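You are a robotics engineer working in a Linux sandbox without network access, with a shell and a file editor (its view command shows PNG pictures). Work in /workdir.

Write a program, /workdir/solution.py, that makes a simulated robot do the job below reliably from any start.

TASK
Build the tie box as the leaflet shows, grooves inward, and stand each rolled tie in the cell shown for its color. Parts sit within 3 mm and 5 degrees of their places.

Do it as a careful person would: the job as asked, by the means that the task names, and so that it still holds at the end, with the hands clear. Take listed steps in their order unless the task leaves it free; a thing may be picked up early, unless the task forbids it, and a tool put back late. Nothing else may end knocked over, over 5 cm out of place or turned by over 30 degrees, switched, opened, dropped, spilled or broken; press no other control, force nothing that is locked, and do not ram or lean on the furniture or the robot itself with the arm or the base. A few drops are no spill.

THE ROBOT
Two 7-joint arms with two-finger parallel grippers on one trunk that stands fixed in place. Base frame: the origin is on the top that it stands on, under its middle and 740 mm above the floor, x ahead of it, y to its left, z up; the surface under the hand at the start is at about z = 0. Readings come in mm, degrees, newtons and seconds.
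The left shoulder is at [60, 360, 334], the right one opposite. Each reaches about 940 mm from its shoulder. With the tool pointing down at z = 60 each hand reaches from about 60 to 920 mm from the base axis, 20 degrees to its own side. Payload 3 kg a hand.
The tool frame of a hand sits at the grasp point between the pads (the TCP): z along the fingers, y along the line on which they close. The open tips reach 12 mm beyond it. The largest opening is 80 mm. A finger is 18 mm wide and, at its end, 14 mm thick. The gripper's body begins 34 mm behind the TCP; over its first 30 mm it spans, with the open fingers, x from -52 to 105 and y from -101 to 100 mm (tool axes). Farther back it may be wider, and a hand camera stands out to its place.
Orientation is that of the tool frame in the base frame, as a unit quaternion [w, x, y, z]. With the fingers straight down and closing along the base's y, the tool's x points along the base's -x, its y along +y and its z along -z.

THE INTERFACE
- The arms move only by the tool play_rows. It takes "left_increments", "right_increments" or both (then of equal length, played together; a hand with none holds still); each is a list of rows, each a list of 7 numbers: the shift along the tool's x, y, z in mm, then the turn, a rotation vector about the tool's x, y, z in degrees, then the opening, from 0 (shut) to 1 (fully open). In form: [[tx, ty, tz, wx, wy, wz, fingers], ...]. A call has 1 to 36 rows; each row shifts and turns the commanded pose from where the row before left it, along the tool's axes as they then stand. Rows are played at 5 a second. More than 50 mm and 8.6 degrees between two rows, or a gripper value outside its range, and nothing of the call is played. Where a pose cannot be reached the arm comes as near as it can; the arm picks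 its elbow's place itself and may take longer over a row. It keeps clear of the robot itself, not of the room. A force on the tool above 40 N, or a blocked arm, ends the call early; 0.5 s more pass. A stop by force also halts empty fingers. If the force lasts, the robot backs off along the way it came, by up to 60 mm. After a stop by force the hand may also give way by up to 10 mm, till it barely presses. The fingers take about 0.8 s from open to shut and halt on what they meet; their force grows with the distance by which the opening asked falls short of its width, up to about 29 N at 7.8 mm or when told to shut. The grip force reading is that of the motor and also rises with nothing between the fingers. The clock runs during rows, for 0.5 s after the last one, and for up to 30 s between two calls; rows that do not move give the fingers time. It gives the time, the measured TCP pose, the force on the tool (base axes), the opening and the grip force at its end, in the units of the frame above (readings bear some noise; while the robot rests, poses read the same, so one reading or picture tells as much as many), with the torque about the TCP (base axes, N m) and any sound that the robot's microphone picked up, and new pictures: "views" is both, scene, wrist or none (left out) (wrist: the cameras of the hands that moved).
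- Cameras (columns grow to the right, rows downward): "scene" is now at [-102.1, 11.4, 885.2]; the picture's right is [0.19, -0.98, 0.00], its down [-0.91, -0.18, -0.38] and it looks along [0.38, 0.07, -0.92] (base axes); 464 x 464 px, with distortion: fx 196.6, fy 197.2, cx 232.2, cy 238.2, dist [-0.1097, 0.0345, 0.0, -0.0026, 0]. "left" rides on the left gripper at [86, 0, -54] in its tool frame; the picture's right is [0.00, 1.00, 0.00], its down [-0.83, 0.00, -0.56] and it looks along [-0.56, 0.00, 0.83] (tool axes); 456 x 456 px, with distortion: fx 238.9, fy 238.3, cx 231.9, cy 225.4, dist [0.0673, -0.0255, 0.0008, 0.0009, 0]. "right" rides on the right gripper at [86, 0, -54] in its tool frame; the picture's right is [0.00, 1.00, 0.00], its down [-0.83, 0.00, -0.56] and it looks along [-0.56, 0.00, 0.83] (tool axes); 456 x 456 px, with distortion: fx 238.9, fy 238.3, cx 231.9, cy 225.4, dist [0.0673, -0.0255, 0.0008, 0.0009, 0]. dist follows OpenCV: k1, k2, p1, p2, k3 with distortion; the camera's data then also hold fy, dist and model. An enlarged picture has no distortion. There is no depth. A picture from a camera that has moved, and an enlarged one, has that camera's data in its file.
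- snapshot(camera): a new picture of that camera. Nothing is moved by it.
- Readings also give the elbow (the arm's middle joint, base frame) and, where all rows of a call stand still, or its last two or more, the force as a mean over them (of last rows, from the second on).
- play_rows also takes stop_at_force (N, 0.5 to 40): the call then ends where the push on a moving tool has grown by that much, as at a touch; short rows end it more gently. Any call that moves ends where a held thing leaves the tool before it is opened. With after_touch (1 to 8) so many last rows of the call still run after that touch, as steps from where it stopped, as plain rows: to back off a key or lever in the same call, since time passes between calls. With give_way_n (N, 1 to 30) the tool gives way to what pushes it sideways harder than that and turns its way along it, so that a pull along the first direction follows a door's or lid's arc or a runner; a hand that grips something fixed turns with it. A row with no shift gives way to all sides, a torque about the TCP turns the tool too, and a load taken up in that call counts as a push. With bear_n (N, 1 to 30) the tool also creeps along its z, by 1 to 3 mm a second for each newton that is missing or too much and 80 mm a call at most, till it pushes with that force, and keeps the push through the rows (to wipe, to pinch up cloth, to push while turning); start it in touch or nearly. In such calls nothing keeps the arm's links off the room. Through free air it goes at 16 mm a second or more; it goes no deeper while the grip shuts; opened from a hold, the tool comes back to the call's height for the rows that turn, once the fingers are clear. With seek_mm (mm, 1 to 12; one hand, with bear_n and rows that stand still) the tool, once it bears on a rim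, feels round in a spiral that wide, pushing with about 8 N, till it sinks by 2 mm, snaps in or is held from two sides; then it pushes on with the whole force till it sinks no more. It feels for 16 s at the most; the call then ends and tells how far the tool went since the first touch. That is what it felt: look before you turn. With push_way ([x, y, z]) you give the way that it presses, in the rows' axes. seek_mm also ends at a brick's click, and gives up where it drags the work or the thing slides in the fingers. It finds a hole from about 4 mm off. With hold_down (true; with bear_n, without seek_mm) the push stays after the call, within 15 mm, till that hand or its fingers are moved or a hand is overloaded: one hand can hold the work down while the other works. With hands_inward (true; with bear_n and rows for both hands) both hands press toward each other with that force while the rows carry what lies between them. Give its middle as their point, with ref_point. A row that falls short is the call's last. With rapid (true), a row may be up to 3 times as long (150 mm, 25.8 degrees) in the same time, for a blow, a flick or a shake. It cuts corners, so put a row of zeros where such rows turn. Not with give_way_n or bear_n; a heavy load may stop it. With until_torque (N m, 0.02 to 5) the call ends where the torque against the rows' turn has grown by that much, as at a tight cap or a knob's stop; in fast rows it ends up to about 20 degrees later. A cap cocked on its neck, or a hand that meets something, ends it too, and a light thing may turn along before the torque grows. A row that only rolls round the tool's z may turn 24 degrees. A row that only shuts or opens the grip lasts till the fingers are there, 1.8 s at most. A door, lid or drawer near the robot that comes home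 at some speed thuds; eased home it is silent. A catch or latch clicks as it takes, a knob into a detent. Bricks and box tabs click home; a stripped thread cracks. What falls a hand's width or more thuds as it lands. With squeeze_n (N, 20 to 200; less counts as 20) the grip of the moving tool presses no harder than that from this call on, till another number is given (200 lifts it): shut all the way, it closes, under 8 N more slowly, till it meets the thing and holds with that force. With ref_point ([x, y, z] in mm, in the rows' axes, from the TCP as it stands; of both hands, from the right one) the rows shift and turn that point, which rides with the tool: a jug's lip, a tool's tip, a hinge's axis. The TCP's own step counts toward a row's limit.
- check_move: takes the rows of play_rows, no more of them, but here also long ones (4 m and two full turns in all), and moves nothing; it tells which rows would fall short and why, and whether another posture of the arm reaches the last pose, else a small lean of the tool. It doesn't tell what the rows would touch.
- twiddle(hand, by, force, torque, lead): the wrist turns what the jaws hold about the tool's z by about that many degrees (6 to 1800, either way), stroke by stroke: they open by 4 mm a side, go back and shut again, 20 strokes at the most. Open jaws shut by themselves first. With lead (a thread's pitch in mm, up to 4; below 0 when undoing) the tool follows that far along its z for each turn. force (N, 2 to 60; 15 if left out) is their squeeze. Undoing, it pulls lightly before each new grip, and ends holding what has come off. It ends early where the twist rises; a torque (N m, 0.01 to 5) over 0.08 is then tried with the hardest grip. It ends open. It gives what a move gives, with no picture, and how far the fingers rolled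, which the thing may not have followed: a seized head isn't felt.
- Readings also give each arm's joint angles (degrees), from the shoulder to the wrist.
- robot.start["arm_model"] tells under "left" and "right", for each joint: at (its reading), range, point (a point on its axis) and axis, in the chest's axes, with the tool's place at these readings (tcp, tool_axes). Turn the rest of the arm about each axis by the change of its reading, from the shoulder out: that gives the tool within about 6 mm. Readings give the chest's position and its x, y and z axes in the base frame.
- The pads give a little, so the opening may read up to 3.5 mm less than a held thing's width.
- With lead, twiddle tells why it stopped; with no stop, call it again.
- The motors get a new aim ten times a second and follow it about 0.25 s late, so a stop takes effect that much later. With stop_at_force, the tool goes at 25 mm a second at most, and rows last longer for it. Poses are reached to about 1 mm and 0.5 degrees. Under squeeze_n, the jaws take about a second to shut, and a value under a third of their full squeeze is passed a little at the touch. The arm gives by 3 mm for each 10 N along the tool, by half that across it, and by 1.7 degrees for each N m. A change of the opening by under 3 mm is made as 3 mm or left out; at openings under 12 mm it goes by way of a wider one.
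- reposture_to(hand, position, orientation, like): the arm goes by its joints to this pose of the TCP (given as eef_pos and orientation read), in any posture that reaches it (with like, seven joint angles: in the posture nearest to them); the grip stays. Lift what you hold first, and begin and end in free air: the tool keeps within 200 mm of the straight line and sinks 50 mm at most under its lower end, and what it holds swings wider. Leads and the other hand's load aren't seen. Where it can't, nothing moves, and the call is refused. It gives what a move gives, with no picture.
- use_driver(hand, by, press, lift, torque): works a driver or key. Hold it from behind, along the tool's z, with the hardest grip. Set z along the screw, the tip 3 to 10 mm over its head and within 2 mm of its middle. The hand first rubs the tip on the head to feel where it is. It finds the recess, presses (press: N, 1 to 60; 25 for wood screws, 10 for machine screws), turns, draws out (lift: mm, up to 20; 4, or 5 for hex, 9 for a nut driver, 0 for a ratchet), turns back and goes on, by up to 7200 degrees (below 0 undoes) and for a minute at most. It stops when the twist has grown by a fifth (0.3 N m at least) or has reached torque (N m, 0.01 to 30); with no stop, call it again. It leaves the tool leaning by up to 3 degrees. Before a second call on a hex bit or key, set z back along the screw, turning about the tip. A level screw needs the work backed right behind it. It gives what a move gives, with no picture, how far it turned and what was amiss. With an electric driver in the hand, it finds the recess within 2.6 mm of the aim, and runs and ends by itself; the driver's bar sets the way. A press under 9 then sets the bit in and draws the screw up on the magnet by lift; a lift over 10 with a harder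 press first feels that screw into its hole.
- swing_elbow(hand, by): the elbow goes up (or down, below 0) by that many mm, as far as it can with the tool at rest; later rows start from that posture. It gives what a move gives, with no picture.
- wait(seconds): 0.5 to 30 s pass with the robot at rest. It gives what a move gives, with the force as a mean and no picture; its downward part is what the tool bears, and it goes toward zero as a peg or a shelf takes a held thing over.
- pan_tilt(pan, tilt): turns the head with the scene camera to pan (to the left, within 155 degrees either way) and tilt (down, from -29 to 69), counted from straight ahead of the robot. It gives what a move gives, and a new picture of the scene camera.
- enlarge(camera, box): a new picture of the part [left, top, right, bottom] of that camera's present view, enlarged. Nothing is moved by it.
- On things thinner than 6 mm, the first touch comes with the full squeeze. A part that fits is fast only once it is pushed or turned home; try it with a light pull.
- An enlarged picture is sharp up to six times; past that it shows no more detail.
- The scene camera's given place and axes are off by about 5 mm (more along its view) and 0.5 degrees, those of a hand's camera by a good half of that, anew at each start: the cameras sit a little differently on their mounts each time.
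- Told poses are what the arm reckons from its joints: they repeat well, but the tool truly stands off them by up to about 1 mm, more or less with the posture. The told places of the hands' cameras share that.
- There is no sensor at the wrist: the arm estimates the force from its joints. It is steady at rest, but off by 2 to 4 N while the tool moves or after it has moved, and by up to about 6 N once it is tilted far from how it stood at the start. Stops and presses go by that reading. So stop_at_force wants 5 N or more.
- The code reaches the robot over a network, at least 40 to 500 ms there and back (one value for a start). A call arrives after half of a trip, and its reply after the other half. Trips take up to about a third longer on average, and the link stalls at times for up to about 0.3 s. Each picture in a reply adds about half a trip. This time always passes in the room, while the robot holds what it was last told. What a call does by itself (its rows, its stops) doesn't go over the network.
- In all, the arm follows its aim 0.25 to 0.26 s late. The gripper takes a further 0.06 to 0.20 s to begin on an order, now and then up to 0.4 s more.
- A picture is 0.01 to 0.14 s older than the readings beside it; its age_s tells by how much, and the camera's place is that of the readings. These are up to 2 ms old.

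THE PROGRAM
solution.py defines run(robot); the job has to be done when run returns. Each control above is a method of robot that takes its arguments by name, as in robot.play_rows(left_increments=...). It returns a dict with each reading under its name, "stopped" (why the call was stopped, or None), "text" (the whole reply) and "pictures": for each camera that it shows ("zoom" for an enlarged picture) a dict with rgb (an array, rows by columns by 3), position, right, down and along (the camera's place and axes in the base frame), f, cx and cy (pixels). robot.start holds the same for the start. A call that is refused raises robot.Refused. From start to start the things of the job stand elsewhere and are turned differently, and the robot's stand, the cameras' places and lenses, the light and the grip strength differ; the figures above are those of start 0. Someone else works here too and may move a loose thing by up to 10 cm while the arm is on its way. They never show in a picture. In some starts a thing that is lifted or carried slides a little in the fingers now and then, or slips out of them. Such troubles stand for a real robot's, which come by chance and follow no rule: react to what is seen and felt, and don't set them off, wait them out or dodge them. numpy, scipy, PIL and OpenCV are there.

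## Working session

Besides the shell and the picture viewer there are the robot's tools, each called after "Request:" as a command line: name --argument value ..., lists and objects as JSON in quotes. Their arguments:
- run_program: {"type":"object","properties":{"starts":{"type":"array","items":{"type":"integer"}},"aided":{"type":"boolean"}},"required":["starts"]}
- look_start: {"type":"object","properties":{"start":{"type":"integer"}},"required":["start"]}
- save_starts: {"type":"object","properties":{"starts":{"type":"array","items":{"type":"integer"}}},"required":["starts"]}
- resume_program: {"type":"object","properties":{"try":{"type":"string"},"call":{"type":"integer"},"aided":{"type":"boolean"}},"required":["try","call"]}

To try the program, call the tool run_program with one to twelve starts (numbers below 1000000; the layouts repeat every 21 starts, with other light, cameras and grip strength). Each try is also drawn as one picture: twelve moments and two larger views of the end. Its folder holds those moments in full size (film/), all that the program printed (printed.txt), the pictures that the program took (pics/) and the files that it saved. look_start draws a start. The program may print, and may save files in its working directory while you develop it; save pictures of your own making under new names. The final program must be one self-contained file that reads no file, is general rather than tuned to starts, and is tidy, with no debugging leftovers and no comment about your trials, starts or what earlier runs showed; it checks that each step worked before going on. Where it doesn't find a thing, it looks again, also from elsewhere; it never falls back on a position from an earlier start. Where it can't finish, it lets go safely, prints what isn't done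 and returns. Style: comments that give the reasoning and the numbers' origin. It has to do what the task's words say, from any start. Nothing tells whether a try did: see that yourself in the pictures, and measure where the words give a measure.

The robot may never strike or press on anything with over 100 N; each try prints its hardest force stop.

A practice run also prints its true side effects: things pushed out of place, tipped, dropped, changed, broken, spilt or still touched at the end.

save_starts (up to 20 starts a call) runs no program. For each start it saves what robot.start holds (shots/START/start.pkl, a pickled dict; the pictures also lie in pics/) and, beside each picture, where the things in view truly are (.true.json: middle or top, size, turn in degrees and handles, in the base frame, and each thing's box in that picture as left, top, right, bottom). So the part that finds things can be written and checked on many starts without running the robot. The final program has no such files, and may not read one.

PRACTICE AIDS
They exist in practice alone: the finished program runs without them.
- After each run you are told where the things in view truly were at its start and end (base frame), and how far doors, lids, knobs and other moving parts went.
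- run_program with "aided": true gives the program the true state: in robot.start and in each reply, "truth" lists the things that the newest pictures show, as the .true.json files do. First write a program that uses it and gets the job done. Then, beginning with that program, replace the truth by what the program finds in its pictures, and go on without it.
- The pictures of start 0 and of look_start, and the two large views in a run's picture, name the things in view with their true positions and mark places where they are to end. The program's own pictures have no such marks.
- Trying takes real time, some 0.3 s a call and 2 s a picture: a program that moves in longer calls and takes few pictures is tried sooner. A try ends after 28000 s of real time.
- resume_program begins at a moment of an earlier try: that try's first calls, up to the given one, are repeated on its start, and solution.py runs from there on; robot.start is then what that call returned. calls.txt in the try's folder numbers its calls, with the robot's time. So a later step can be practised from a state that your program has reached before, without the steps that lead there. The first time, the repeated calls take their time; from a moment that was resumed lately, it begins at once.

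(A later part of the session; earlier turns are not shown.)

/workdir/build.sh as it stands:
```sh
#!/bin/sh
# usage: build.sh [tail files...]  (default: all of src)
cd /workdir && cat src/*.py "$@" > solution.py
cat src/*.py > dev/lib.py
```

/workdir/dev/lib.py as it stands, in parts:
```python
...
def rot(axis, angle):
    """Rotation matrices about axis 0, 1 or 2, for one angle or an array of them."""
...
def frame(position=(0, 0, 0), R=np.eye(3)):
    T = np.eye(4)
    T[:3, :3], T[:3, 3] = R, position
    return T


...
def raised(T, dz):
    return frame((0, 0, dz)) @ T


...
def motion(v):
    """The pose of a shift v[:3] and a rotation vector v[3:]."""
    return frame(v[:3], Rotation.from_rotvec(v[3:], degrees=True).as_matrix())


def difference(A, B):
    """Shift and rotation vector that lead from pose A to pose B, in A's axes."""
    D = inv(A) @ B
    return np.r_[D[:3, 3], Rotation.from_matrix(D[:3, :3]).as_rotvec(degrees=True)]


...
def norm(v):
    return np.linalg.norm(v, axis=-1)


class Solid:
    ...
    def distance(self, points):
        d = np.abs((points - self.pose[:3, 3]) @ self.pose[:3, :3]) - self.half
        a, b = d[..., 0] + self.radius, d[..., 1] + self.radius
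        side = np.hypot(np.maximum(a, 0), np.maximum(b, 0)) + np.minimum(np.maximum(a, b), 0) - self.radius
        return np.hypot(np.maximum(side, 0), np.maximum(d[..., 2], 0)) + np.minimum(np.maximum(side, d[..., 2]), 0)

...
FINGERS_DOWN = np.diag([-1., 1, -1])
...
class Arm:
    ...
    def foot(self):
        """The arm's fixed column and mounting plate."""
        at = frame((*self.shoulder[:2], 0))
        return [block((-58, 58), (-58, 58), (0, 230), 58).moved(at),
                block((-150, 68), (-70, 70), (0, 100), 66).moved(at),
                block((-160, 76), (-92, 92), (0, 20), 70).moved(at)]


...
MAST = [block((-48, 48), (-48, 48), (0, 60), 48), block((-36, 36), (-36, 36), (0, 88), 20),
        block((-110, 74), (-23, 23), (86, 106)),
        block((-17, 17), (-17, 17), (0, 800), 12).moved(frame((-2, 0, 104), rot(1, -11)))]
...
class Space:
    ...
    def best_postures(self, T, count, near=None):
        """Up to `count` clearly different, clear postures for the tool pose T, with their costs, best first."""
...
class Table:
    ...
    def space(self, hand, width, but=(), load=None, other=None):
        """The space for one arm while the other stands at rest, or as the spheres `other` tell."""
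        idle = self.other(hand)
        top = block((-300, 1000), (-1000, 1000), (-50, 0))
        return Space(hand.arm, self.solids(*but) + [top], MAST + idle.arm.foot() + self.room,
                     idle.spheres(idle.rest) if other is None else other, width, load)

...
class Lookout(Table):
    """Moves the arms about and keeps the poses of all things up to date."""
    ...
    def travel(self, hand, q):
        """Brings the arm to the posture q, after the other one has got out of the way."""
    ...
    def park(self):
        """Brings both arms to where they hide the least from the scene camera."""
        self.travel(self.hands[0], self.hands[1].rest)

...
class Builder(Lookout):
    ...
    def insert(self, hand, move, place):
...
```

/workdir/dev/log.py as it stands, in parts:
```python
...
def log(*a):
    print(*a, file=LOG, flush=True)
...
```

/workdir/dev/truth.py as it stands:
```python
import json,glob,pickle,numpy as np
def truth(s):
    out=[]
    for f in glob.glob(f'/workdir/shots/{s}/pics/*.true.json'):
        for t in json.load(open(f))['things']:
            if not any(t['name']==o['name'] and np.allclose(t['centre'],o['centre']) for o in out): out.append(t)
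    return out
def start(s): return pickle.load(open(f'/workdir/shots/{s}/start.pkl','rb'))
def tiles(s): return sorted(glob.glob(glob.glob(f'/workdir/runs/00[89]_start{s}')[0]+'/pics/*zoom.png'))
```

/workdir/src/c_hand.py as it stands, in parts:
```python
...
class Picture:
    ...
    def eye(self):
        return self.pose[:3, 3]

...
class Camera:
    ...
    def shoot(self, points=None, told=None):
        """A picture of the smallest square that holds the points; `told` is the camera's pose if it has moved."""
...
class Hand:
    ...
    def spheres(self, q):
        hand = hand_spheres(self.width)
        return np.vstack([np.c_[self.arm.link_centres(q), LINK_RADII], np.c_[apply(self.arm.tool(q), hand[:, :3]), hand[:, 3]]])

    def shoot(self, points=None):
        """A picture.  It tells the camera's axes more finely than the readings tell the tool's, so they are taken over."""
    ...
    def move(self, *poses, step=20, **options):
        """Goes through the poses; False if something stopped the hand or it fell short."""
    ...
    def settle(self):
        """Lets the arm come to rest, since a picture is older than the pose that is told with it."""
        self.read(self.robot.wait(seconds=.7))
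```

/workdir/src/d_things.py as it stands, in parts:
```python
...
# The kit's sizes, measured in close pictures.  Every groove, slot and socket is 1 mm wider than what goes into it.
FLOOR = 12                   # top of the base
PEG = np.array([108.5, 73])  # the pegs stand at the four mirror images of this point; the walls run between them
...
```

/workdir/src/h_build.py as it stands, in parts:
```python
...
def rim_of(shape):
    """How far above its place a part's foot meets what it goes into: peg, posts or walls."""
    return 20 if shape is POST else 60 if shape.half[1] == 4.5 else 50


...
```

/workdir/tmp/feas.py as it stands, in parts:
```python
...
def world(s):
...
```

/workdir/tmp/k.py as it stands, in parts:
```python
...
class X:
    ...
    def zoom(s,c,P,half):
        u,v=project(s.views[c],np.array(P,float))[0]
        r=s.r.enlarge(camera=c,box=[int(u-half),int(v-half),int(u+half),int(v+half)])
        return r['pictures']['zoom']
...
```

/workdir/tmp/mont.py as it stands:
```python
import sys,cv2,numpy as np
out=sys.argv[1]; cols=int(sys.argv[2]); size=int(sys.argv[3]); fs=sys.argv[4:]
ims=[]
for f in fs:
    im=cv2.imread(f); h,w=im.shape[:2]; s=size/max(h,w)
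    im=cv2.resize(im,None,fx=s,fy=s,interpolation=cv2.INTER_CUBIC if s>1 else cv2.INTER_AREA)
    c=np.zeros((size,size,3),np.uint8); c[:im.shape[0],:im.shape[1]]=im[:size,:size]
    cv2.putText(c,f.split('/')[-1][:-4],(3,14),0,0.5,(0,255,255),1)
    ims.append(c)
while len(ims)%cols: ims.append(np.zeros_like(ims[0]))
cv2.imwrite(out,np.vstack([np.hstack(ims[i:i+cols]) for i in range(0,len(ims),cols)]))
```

```bash
cd /workdir && grep -v ' pic ' runs/012_start2/log.txt | sed -n '22,100p' | cut -c1-200; echo ....; tail -22 runs/012_start2/log.txt | head -12| cut -c1-200; grep -B4 REFUSED runs/012_start17/log.txt | cut -c1-200;  grep -B3 REFUSED runs/012_start9/log.txt | cut -c1-200
```

```text
leaflet 1.0 0.9960646363844244 [3 4 5 0 1 2] [-3.61 -4.55 -3.57 -0.96  0.16 -0.64]
===== corner post right 1 lean 0 [ 0.  0. 51.] [108.5 -73. ]
#56 t83 rows r 2 [ 423.2 -392.1  453.9] F [1.7 0.5 0.4] w 38.0 
#57 t85 rep l [359. 569. 454.] [-34. -36.  -1. 135.  -0.  80.   1.]  
#59 t89 rep r [402. -30. 106.] [ 42.  12.   2. 142.  -1.  25.  34.]  
found corner post 0.34 856 [  -0.96    3.97   -0.     -0.      0.   -171.27]
===== corner post left 1 lean 0 [ 0.  0. 51.] [108.5  73. ]
#65 t102 rows l 2 [359.  568.9 453.6] F [ 0.3  1.1 -0.3] w 37.6 
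#66 t104 rep r [ 423. -392.  454.] [ -5. -36.  -0. 135.   0.  80.  -0.]  
#68 t108 rep l [666. 113. 597.] [ 17.  -1.   5.  94.  -2.  52. -40.] OFF 5.2 
#69 t111 rep l [ 298. -216.  106.] [ 67.  31.   1. 111.  -1.  39. -53.]  
found corner post 0.45 844 [ -4.07   0.78  -0.    -0.     0.   101.13]
===== corner post left 2 lean 0 [ 0.  0. 51.] [108.5  73. ]
#74 t123 rows l 2 [ 298.7 -216.   106.4] F [-0.4  0.7 -2. ] w 37.6 
#75 t125 rep l [ 300. -217.  106.] [ 65.  31.   2. 110.  -2.  39.  -1.]  
#76 t127 rep l [ 301. -219.  106.] [ 65.  31.   3. 110.  -2.  39.  49.]  
found corner post 0.48 968 [-2.99 -1.56 -0.    0.    0.   -6.01]
#80 t130 rows l 1 [ 301.  -215.1  105.6] F [-0.4  0.8 -2.3] w 37.6 
#81 t133 rows l 3 [ 300.9 -215.4   51.2] F [ 1.1  0.7 -2.3] w 37.6 
#82 t135 rows l 2 [ 300.8 -215.2   50.8] F [ 0.8  0.9 -2.3] w 23.9 
gripped 23.9 [ 0.08  0.21  0.2  -0.22  0.05 -0.1 ] [ 0.8  0.9 -2.3]
#83 t136 rows l 3 [ 301.  -215.2  106.1] F [-0.2  1.3 -2.4] w 23.9 
#84 t138 rep l [ 387. -178.  183.] [ 61.  21.  -2. 116.  -3.  34.  -3.]  
#85 t140 rep l [ 458. -122.  259.] [ 54.  11.  -3. 122.  -4.  30. -49.] OFF 3.4 
#86 t143 rep l [513. -49. 330.] [ 45.   1.  -3. 127.  -3.  26. -97.] OFF 8.9 
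#87 t145 rep l [340.  98. 118.] [  43.   -1.   -0.  159.    1.   22. -144.] OFF 17.1 
  load 0.75 308 [-0.12  4.92 -4.16 -0.28  0.02 -0.01] off pads [-0.12 -0.   -0.   -0.    0.02 -0.01]
  box 0.85 600 [-1.2  -4.62 -0.32 -0.01  0.05 -0.43] z 0.13 tilt 0.03
#90 t148 rows l 2 [340.8  98.7  92.9] F [ 0.5  1.7 -2.7] w 23.9 
  load 0.71 292 [-0.03  0.03 -0.06  0.05  0.01 -0.  ] off pads [-0.15 -0.   -0.    0.    0.03 -0.01]
  box 0.66 396 [ 0.31 -0.82 -0.47  0.04 -0.02  0.25] z -0.34 tilt 0.01
  steer [-0.46 -0.37  3.86 -0.46 -0.39  3.74] [ 0.31  0.09 -0.05]
#92 t149 rows l 1 [339.7  99.1  89.2] F [ 0.7  0.2 -2.8] w 23.9 
  load 0.76 312 [ 0.01  0.13  0.02  0.11 -0.01  0.  ] off pads [-0.14 -0.   -0.   -0.    0.02 -0.01]
  box 0.66 404 [-0.18 -0.09  0.1  -0.01 -0.    0.07] z -0.24 tilt 0.00
  steer [0.45 1.17 0.25 0.45 1.12 0.32] [-0.17  0.35 -0.12]
#94 t151 rows l 1 [341.   98.4  89.3] F [ 1.6  1.  -2.7] w 23.9 
  load 0.72 296 [-0.01 -0.2   0.08 -0.06  0.01  0.  ] off pads [-0.14 -0.   -0.   -0.    0.02 -0.  ]
  box 0.66 400 [ 0.13 -0.09 -0.07  0.01 -0.    0.01] z -0.31 tilt 0.01
  steer [-0.37 -0.91  0.29 -0.37 -0.95  0.24] [ 0.12 -0.37 -0.11]
#96 t152 rows l 1 [340.9  99.3  89. ] F [ 2.3  0.  -2.3] w 23.9 
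  load 0.75 308 [ 0.01  0.08 -0.    0.06  0.   -0.  ] off pads [-0.13 -0.   -0.   -0.    0.02 -0.01]
  box 0.67 412 [ 0.09  0.2   0.    0.   -0.   -0.1 ] z -0.31 tilt 0.01
  steer [ 0.4  -0.1  -0.05  0.4  -0.12  0.04] [-0.2   0.34 -0.06]
#98 t154 rows l 1 [340.   98.9  89.2] F [ 2.1  0.5 -2.2] w 23.9 
  load 0.71 292 [-0.01 -0.11  0.01 -0.05 -0.01  0.  ] off pads [-0.14 -0.   -0.   -0.    0.02 -0.  ]
  box 0.66 396 [-0.13  0.01 -0.08  0.   -0.    0.02] z -0.39 tilt 0.01
  steer [-0.19  0.23  0.15 -0.19  0.2   0.1 ] [ 0.11 -0.36 -0.06]
#100 t155 rows l 1 [339.9  98.8  83.3] F [ 1.   1.7 -1.4] w 23.9 
  load 0.72 300 [-0.02 -0.22  0.13  0.02  0.01 -0.  ] off pads [-0.16 -0.   -0.   -0.    0.03 -0.01]
  box 0.65 392 [-0.22  0.11  0.05 -0.    0.01 -0.05] z -0.34 tilt 0.01
depth 6 [ 1.   1.7 -1.4] None [-0.35 -0.1  16.51 -0.36  0.11 -0.01]
#102 t156 rows l 1 [340.4  98.8  76.9] F [ 2.   3.  -1.6] w 23.9 
  load 0.75 312 [ 0.04 -0.37  0.   -0.29 -0.02  0.01] off pads [-0.13  0.    0.    0.    0.    0.  ]
  box 0.62 360 [ 0.33 -0.61 -0.04  0.    0.01 -0.25] z -0.38 tilt 0.01
depth 12 [ 2.   3.  -1.6] None [-0.01 -1.84 10.43 -0.67  0.09  0.24]
#104 t158 rows l 1 [340.   98.5  72.7] F [ 2.1  3.4 -1.5] w 23.9 
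  load 0.74 308 [ 0.03 -0.22  0.19  0.1   0.   -0.  ] off pads [-0.09 -0.    0.    0.    0.   -0.  ]
  box 0.58 336 [-0.03 -0.6   0.03 -0.   -0.    0.08] z -0.35 tilt 0.01
depth 16.0 [ 2.1  3.4 -1.5] None [-0.05 -2.07  6.62 -0.55  0.1   0.15]
#106 t159 rows l 1 [340.   98.6  70.3] F [ 1.1  3.6 -1.5] w 23.9 
  load 0.73 304 [ 0.02  0.11 -0.08 -0.    0.   -0.  ] off pads [-0.08 -0.   -0.   -0.    0.01 -0.  ]
  box 0.62 352 [-0.22  0.18  0.08 -0.01 -0.   -0.1 ] z -0.27 tilt 0.00
depth 18 [ 1.1  3.6 -1.5] None [-0.04 -2.25  4.28 -0.55  0.08  0.25]
#108 t161 rows l 1 [340.1  98.8  68.6] F [-0.3  2.4 -1.1] w 23.9 stopped in row 1 (left hand): the force on the tool changed by as much as was asked; the commanded pose now lies on the row's line, as 
  load 0.73 304 [-0.02  0.54  0.06  0.41 -0.    0.  ] off pads [-0.1  -0.   -0.   -0.    0.01 -0.  ]
  box 0.59 340 [ 0.19 -0.   -0.17  0.01  0.   -0.05] z -0.44 tilt 0.01
depth 23 [-0.3  2.4 -1.1] stopped in row 1 (left hand): the force on the tool changed by as much as was asked; the commanded pose now lies on the row's line, as far along as the tool got [ 0.03 -1.97 
#110 t163 rows l 2 [340.2  98.7  68.5] F [-0.3  2.8 -0.6] w 30.0 
#111 t164 rows l 3 [340.1  99.  123.4] F [ 2.3  0.1 -2.9] w 30.0 
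  box 0.74 920 [ 0.3   0.98  0.66  0.06 -0.04  0.05] z 0.22 tilt 0.08
  seat corner post 0.78 276 [-0.23 -0.21  0.1  -0.02  0.06 -0.22]
===== corner post right 6 lean 0 [ 0.  0. 51.] [-108.5   73. ]
#113 t170 rows r 2 [ 423.5 -392.2  454.6] F [-0.4  0.1  0.1] w 38.0 
#114 t172 rep l [457. 239. 224.] [ 19. -13.  -2. 151.  -1.  42. -95.] OFF 2.5 
#115 t174 rep l [465. 425. 339.] [ -8. -25.  -1. 143.  -0.  61. -47.]  
#116 t176 rep l [359. 569. 454.] [-33. -36.  -2. 135.  -1.  80.   1.]  
#118 t180 rep r [447.  41. 239.] [ 27.   6.  18. 129.  12.  39. -52.] OFF 6.5 
#119 t181 rep r [406. -28. 106.] [ 41.  13.   2. 142.  -2.  25. -64.] OFF 2.0 
....
#199 t275 rep r [348. 116. 128.] [ 56.  21.   5. 123. -25.  42. -12.]  
#200 t277 rep r [413.  93. 108.] [ 50.  25.   6. 121. -37.  39. -64.] OFF 2.4 
#202 pic right [0, 0, 456, 456]
#203 pic right [177, 212, 281, 316]
found corner post 0.27 408 [ 1.13  2.42 -0.    0.    0.   -5.54]
#204 t280 rows r 1 [411.3  95.6 108.3] F [-1.2 -0.2  0.3] w 38.0 
#205 t283 rows r 3 [412.5  95.7  72. ] F [-2.  -0.3  0.7] w 38.0 stopped in row 3 (right hand): the force on the tool changed by as much as was asked; the commanded pose now lies on the row's line, as
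#206 t284 rows r 2 [410.8  94.7 107.8] F [-2.2 -0.7 -0.7] w 38.0 
Traceback (most recent call last):
  File "solution.py", line 1496, in run
    j.build()
    ~~~~~~~^^
#26 t40 rep r [381. 153. 181.] [ 53.  27.   0. 103.  18.  64.  44.]  
#28 pic right [50, 0, 406, 356]
#29 t44 rep r [350. 206. 181.] [64. 38. -2. 84.  2. 80.  2.]  
#31 pic right [35, 0, 403, 368]
#32 reposture_to REFUSED it found no way there; nothing moved [ 60.46  29.15  13.54  99.64 -23.38  68.67 -35.  ]
#33 t48 rep r [324. 203. 178.] [ 62.  33.   7.  92. -11.  74. -16.]  
#34 reposture_to REFUSED it found no way there; nothing moved [ 60.46  29.15  13.54  99.64 -23.38  68.67 -35.  ]
#35 t50 rep r [313. 203. 179.] [ 62.  32.   8.  95. -15.  72. -23.]  
#36 t51 rep r [302. 204. 179.] [ 61.  31.  12.  97. -20.  71. -28.]  
#37 reposture_to REFUSED it found no way there; nothing moved [ 60.46  29.15  13.54  99.64 -23.38  68.67 -35.  ]
===== corner post left 101 lean 30 [ 0.  0. 54.] [108.5  73. ]
#228 t334 rows l 2 [196.8 -54.9 122.8] F [ 0.6 -0.4 -0.4] w 38.0 
#229 t336 rep l [ 259. -288.  272.] [65. 24.  8. 97.  2. 56. 72.]  
#230 reposture_to REFUSED it found no way there; nothing moved [ 69.57  66.04  18.64  35.33 -13.04  69.65  81.78]
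#231 t338 rep l [ 245. -369.  263.] [67. 38. 11. 76. -3. 61. 75.]  
#232 t340 rep l [ 238. -426.  245.] [69. 52. 14. 55. -7. 65. 78.]  
#233 reposture_to REFUSED it found no way there; nothing moved [ 69.57  66.04  18.64  35.33 -13.04  69.65  81.78]
#234 t341 rep l [ 238. -440.  237.] [70. 56. 14. 49. -7. 67. 79.]  
#235 reposture_to REFUSED it found no way there; nothing moved [ 69.28  61.32  17.06  42.02 -11.06  68.23  80.62]
```

```bash
cd /workdir && ls runs/012_start2/pics | grep png | tr '\n' ' ' | cut -c1-900; grep -n -B2 found runs/012_start2/log.txt | grep -v rep | cut -c1-100; head -5 runs/012_start2/calls.txt; grep -n ' pic ' runs/012_start2/log.txt | wc -l
```

```text
000_left.png 000_right.png 000_scene.png 008_zoom.png 009_zoom.png 010_zoom.png 011_zoom.png 015_zoom.png 019_zoom.png 022_zoom.png 027_zoom.png 034_zoom.png 037_zoom.png 042_zoom.png 049_zoom.png 055_zoom.png 059_zoom.png 060_zoom.png 061_zoom.png 062_zoom.png 063_zoom.png 065_zoom.png 066_zoom.png 067_zoom.png 075_zoom.png 076_zoom.png 077_zoom.png 078_zoom.png 087_zoom.png 088_zoom.png 089_zoom.png 096_zoom.png 097_zoom.png 110_zoom.png 112_zoom.png 114_zoom.png 116_zoom.png 118_zoom.png 121_zoom.png 123_zoom.png 125_zoom.png 127_zoom.png 129_zoom.png 131_zoom.png 135_zoom.png 146_zoom.png 147_zoom.png 156_zoom.png 158_zoom.png 160_zoom.png 162_zoom.png 165_zoom.png 167_zoom.png 169_zoom.png 171_zoom.png 173_zoom.png 176_zoom.png 184_zoom.png 186_zoom.png 187_zoom.png 191_zoom.png 192_zoom.png 201_zoom.png 203_zoom.png 205_zoom.png 208_zoom.png 210_zoom.png 212_zoom.png 214_zoom.png 2
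50-#63 pic right [316, 189, 455, 328]
51-#64 pic right [167, 171, 293, 297]
52:found corner post 0.34 856 [  -0.96    3.97   -0.     -0.      0.   -171.27]
--
59-#72 pic left [151, 135, 315, 299]
60-#73 pic left [168, 162, 302, 296]
61:found corner post 0.45 844 [ -4.07   0.78  -0.    -0.     0.   101.13]
--
66-#78 pic left [0, 0, 456, 456]
67-#79 pic left [169, 167, 293, 291]
68:found corner post 0.48 968 [-2.99 -1.56 -0.    0.    0.   -6.01]
--
143-#121 pic right [0, 0, 456, 456]
144-#122 pic right [169, 170, 288, 289]
145:found corner post 0.35 492 [ 1.54  2.88  0.    0.    0.   -1.35]
--
208-#157 pic right [159, 153, 291, 285]
209-#158 pic right [163, 167, 289, 293]
210:found corner post 0.39 752 [-0.91  0.26 -0.    0.    0.    8.29]
--
214-#162 pic right [0, 0, 456, 456]
215-#163 pic right [170, 169, 288, 287]
216:found corner post 0.39 552 [-0.96 -1.65 -0.    0.    0.   -5.44]
--
292-#202 pic right [0, 0, 456, 456]
293-#203 pic right [177, 212, 281, 316]
294:found corner post 0.27 408 [ 1.13  2.42 -0.    0.    0.   -5.54]
1 1.1 s play_rows
2 2.4 s play_rows
3 5.0 s reposture_to
4 6.5 s wait
5 7.6 s reposture_to
74
```

```bash
cd /workdir && cat > tmp/pics.py <<'E'
import sys,glob,re,subprocess
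run=sys.argv[1]; cols=sys.argv[2]; size=sys.argv[3]
calls=[int(l.split()[0][1:]) for l in open(f'runs/{run}/log.txt') if l.startswith('#') and ' pic ' in l]
fs=sorted(glob.glob(f'runs/{run}/pics/*zoom.png'),key=lambda f:int(f.split('/')[-1].split('_')[0]))
m=dict(zip(calls,fs))
subprocess.run(['python','tmp/mont.py','tmp/m.png',cols,size]+[m[int(c)] for c in sys.argv[4:]])
E
python tmp/pics.py 012_start2 4 400 64 73 79 122 158 163 202 203
```

```text
(no output)
```

View /workdir/tmp/m.png

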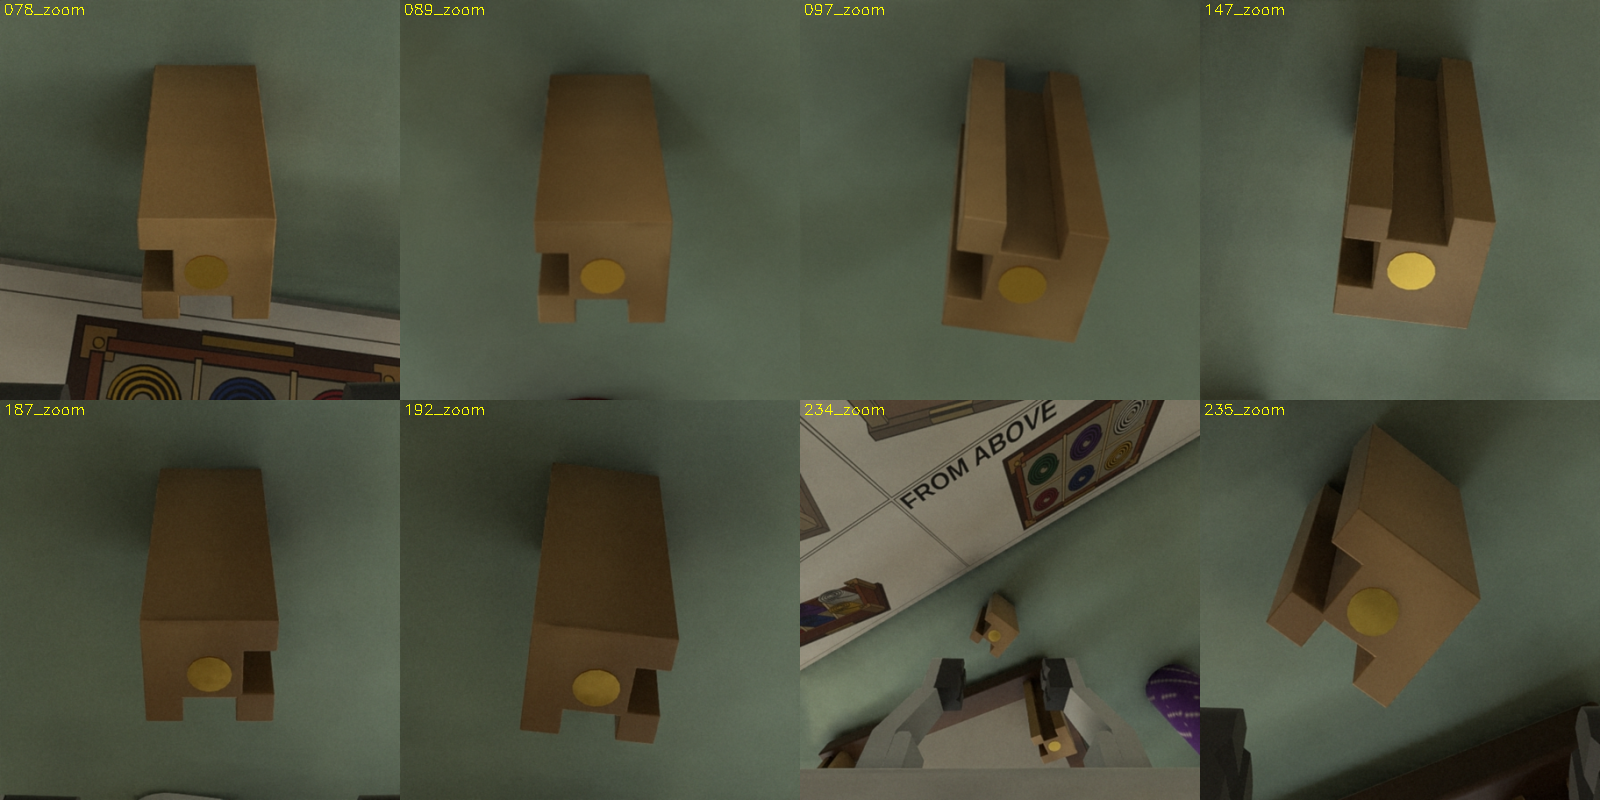

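```bash
cd /workdir && python - <<'E'
import sys; sys.path.insert(0,'dev')
from truth import *
print([t for t in truth(2) if 'base' in t['name']])
E
python tmp/pics.py 012_start2 3 520 88 109 112
```

```text
[{'name': 'tie box base', 'centre': [281.0, 215.0, 16.0], 'size': [253.0, 182.0, 32.0], 'yaw': -97.0, 'tilt': 0, 'foot_top_z': [0.0, 32.0], 'box': [156, 222, 239, 287]}]Traceback (most recent call last):
  File "/workdir/tmp/pics.py", line 6, in <module>
    subprocess.run(['python','tmp/mont.py','tmp/m.png',cols,size]+[m[int(c)] for c in sys.argv[4:]])
                                                                   ~^^^^^^^^
KeyError: 88
```

View /workdir/tmp/m.png

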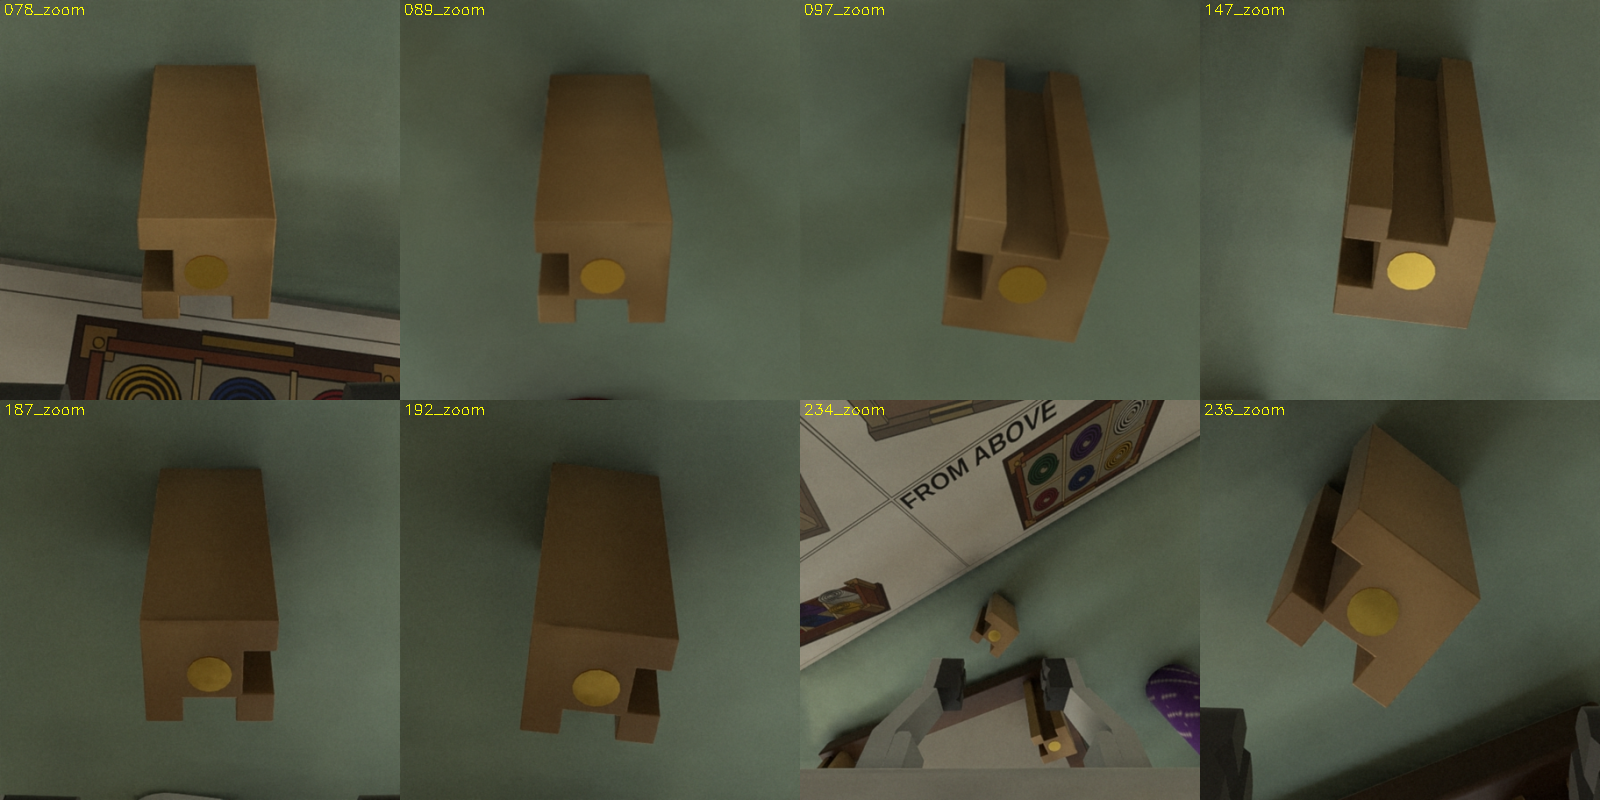

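```bash
cd /workdir && python tmp/pics.py 012_start2 3 520 89 109 112
```

```text
(no output)
```

View /workdir/tmp/m.png

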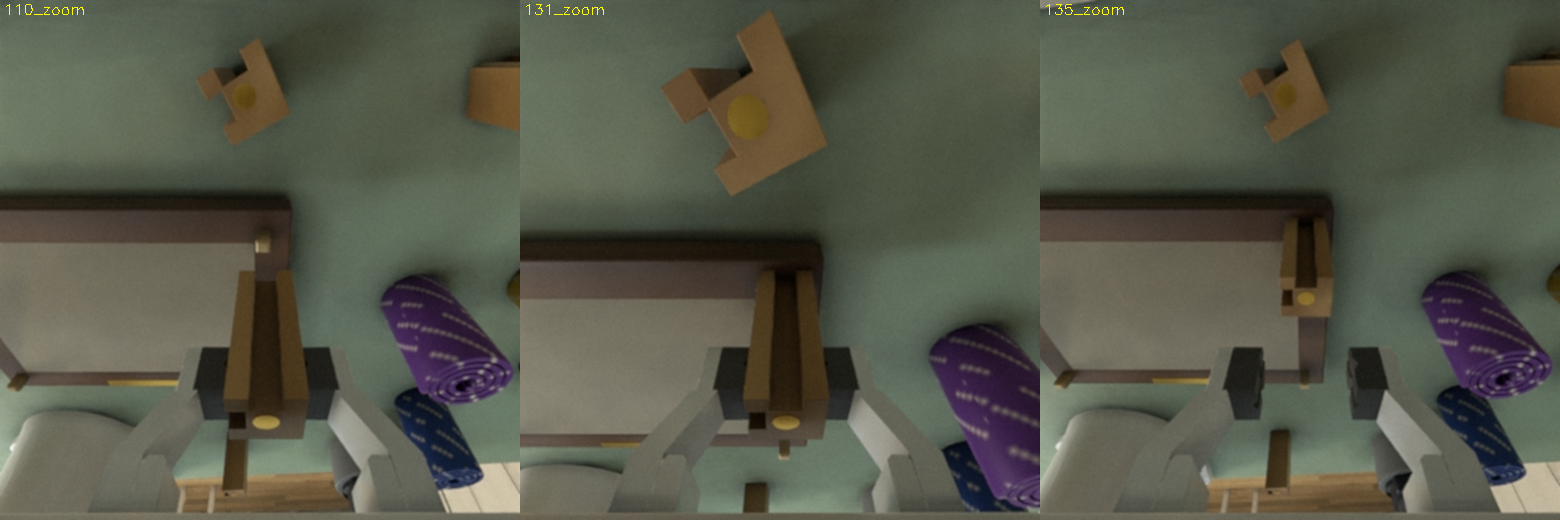

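```bash
cd /workdir && sed -i 's/^FLOOR = 12 /FLOOR = 18 /' src/d_things.py && sed -i 's/return 20 if shape is POST/return 14 if shape is POST/' src/h_build.py && cat > dev/exp2.py <<'E'


def run(robot):
    j=Lookout(robot); h=j.hands[0]
    j.park()
    for T in (frame((330,200,135),rot(2,-20)@FINGERS_DOWN@rot(1,20)), frame((450,50,135),rot(2,60)@FINGERS_DOWN)):
        q=j.space(h,80).best_postures(T,1)[0][1]; j.travel(h,q); log('q',h.q)
        def show(tag,pic=True):
            if pic: h.shoot()
            log(tag,'err',difference(h.aim,h.pose),'pos',difference(T,h.pose),h.q)
        show('arrive'); h.settle(); show('wait'); h.move(T); show('still'); h.move(T,T,T,T,T); show('still5')
        for ax,steps in (1,(.2,.4,.6,.8,.6,.4,.2,0)),(5,(.1,.2,.3,.4,.3,.2,.1,0)),(4,(.1,.2,.4,.2,0)),(2,(1,2,3,0)):
            for s in steps:
                h.move(T@motion(np.eye(6)[ax]*s)); show(f'ax{ax} {s}')
        for k in range(2):
            h.move(*[T@motion(np.array([1,1,0,.3,.3,.5])*a) for a in (2,-1.5,1,-.7,.45,-.25,.1,0,0)]); show('dither')
        h.move(raised(T,10)); h.move(T,step=2); show('slow down')
        h.move(raised(T,10)); h.move(T,step=2); show('slow down')
        h.move(raised(T,10)); h.move(T); show('fast down')
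        h.move(raised(T,10)); h.move(T); show('fast down')
        robot.wait(seconds=5); show('wait5')
E
./build.sh dev/log.py dev/exp2.py; cat > tmp/gaps.py <<'E'
import sys; sys.path.insert(0,'tmp')
from feas import *
def terms(s,i,q,qo):
    t=world(s); h=t.hands[i]; o=t.hands[1-i]; q=np.array(q,float); h.width=38
    a=h.spheres(q); b=o.spheres(np.array(qo,float))
    d=norm(a[:,None,:3]-b[None,:,:3])-a[:,None,3]-b[None,:,3]; k=np.unravel_index(d.argmin(),d.shape)
    print(s,q,'arms %.0f'%d.min(),k,'foot %.0f'%min((x.distance(a[:,:3])-a[:,3]).min() for x in o.arm.foot()),'mast %.0f'%min((x.distance(a[:,:3])-a[:,3]).min() for x in MAST))
for q in [61,31,12,97,-20,71,-28],[60.46,29.15,13.54,99.64,-23.38,68.67,-35.]: terms(17,1,q,[-34,-36,-1,135,0,80,0])
for q in [70,56,14,49,-7,67,79],[69.28,61.32,17.06,42.02,-11.06,68.23,80.62],[69.57,66.04,18.64,35.33,-13.04,69.65,81.78]: terms(9,0,q,[-5,-36,0,135,0,80,0])
E
python tmp/gaps.py
```

```text
17 [ 61.  31.  12.  97. -20.  71. -28.] arms 38 (np.int64(17), np.int64(2)) foot 133 mast 158
17 [ 60.46  29.15  13.54  99.64 -23.38  68.67 -35.  ] arms 40 (np.int64(17), np.int64(2)) foot 140 mast 160
9 [70. 56. 14. 49. -7. 67. 79.] arms 13 (np.int64(43), np.int64(0)) foot 73 mast 93
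9 [ 69.28  61.32  17.06  42.02 -11.06  68.23  80.62] arms 26 (np.int64(16), np.int64(2)) foot 71 mast 90
9 [ 69.57  66.04  18.64  35.33 -13.04  69.65  81.78] arms 18 (np.int64(16), np.int64(2)) foot 71 mast 83
```

Request:
run_program --starts '[2]'

```text
start 2: the program ran to its end; ended at 142 s after 159 calls; force stops 0; side effects: none; picture: runs/013_start2/film.png
truly, at the start (base frame, mm): tie box base middle [281.0, 215.0, 16.0], turned -97.0 degrees; corner post middle [419.0, 96.0, 30.0], turned 21.0 degrees; corner post middle [44.0, 165.0, 30.0], turned 89.0 degrees; corner post middle [301.0, -216.0, 30.0], turned 149.0 degrees; corner post middle [405.0, -29.0, 30.0], turned -80.0 degrees; long wall middle [360.0, 601.0, 33.0], turned -34.0 degrees; long wall middle [340.0, 571.0, 33.0], turned -34.0 degrees; long divider middle [320.0, 541.0, 31.0], turned -34.0 degrees; short wall middle [299.0, 511.0, 33.0], turned -34.0 degrees; short wall middle [279.0, 481.0, 33.0], turned -34.0 degrees; cross divider middle [259.0, 452.0, 31.0], turned -34.0 degrees; cross divider middle [239.0, 422.0, 31.0], turned -34.0 degrees; red silk tie middle [234.0, -325.0, 38.0], turned 16.0 degrees; blue silk tie middle [104.0, -47.0, 38.0], turned -120.0 degrees; yellow silk tie middle [268.0, -111.0, 38.0], turned -99.0 degrees; green silk tie middle [161.0, -160.0, 38.0], turned -88.0 degrees
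truly, at the end (base frame, mm): tie box base middle [281.0, 215.0, 16.0], turned -97.0 degrees; corner post middle [419.0, 96.0, 30.0], turned 21.0 degrees; corner post middle [44.0, 165.0, 30.0], turned 89.0 degrees; corner post middle [301.0, -216.0, 30.0], turned 149.0 degrees; corner post middle [405.0, -29.0, 30.0], turned -80.0 degrees; long wall middle [360.0, 601.0, 33.0], turned -34.0 degrees; long wall middle [340.0, 571.0, 33.0], turned -34.0 degrees; long divider middle [320.0, 541.0, 31.0], turned -34.0 degrees; short wall middle [299.0, 511.0, 33.0], turned -34.0 degrees; short wall middle [279.0, 481.0, 33.0], turned -34.0 degrees; cross divider middle [259.0, 452.0, 31.0], turned -34.0 degrees; cross divider middle [239.0, 422.0, 31.0], turned -34.0 degrees; red silk tie middle [234.0, -325.0, 38.0], turned 16.0 degrees; blue silk tie middle [104.0, -47.0, 38.0], turned -120.0 degrees; yellow silk tie middle [268.0, -111.0, 38.0], turned -99.0 degrees; green silk tie middle [161.0, -160.0, 38.0], turned -88.0 degrees
```

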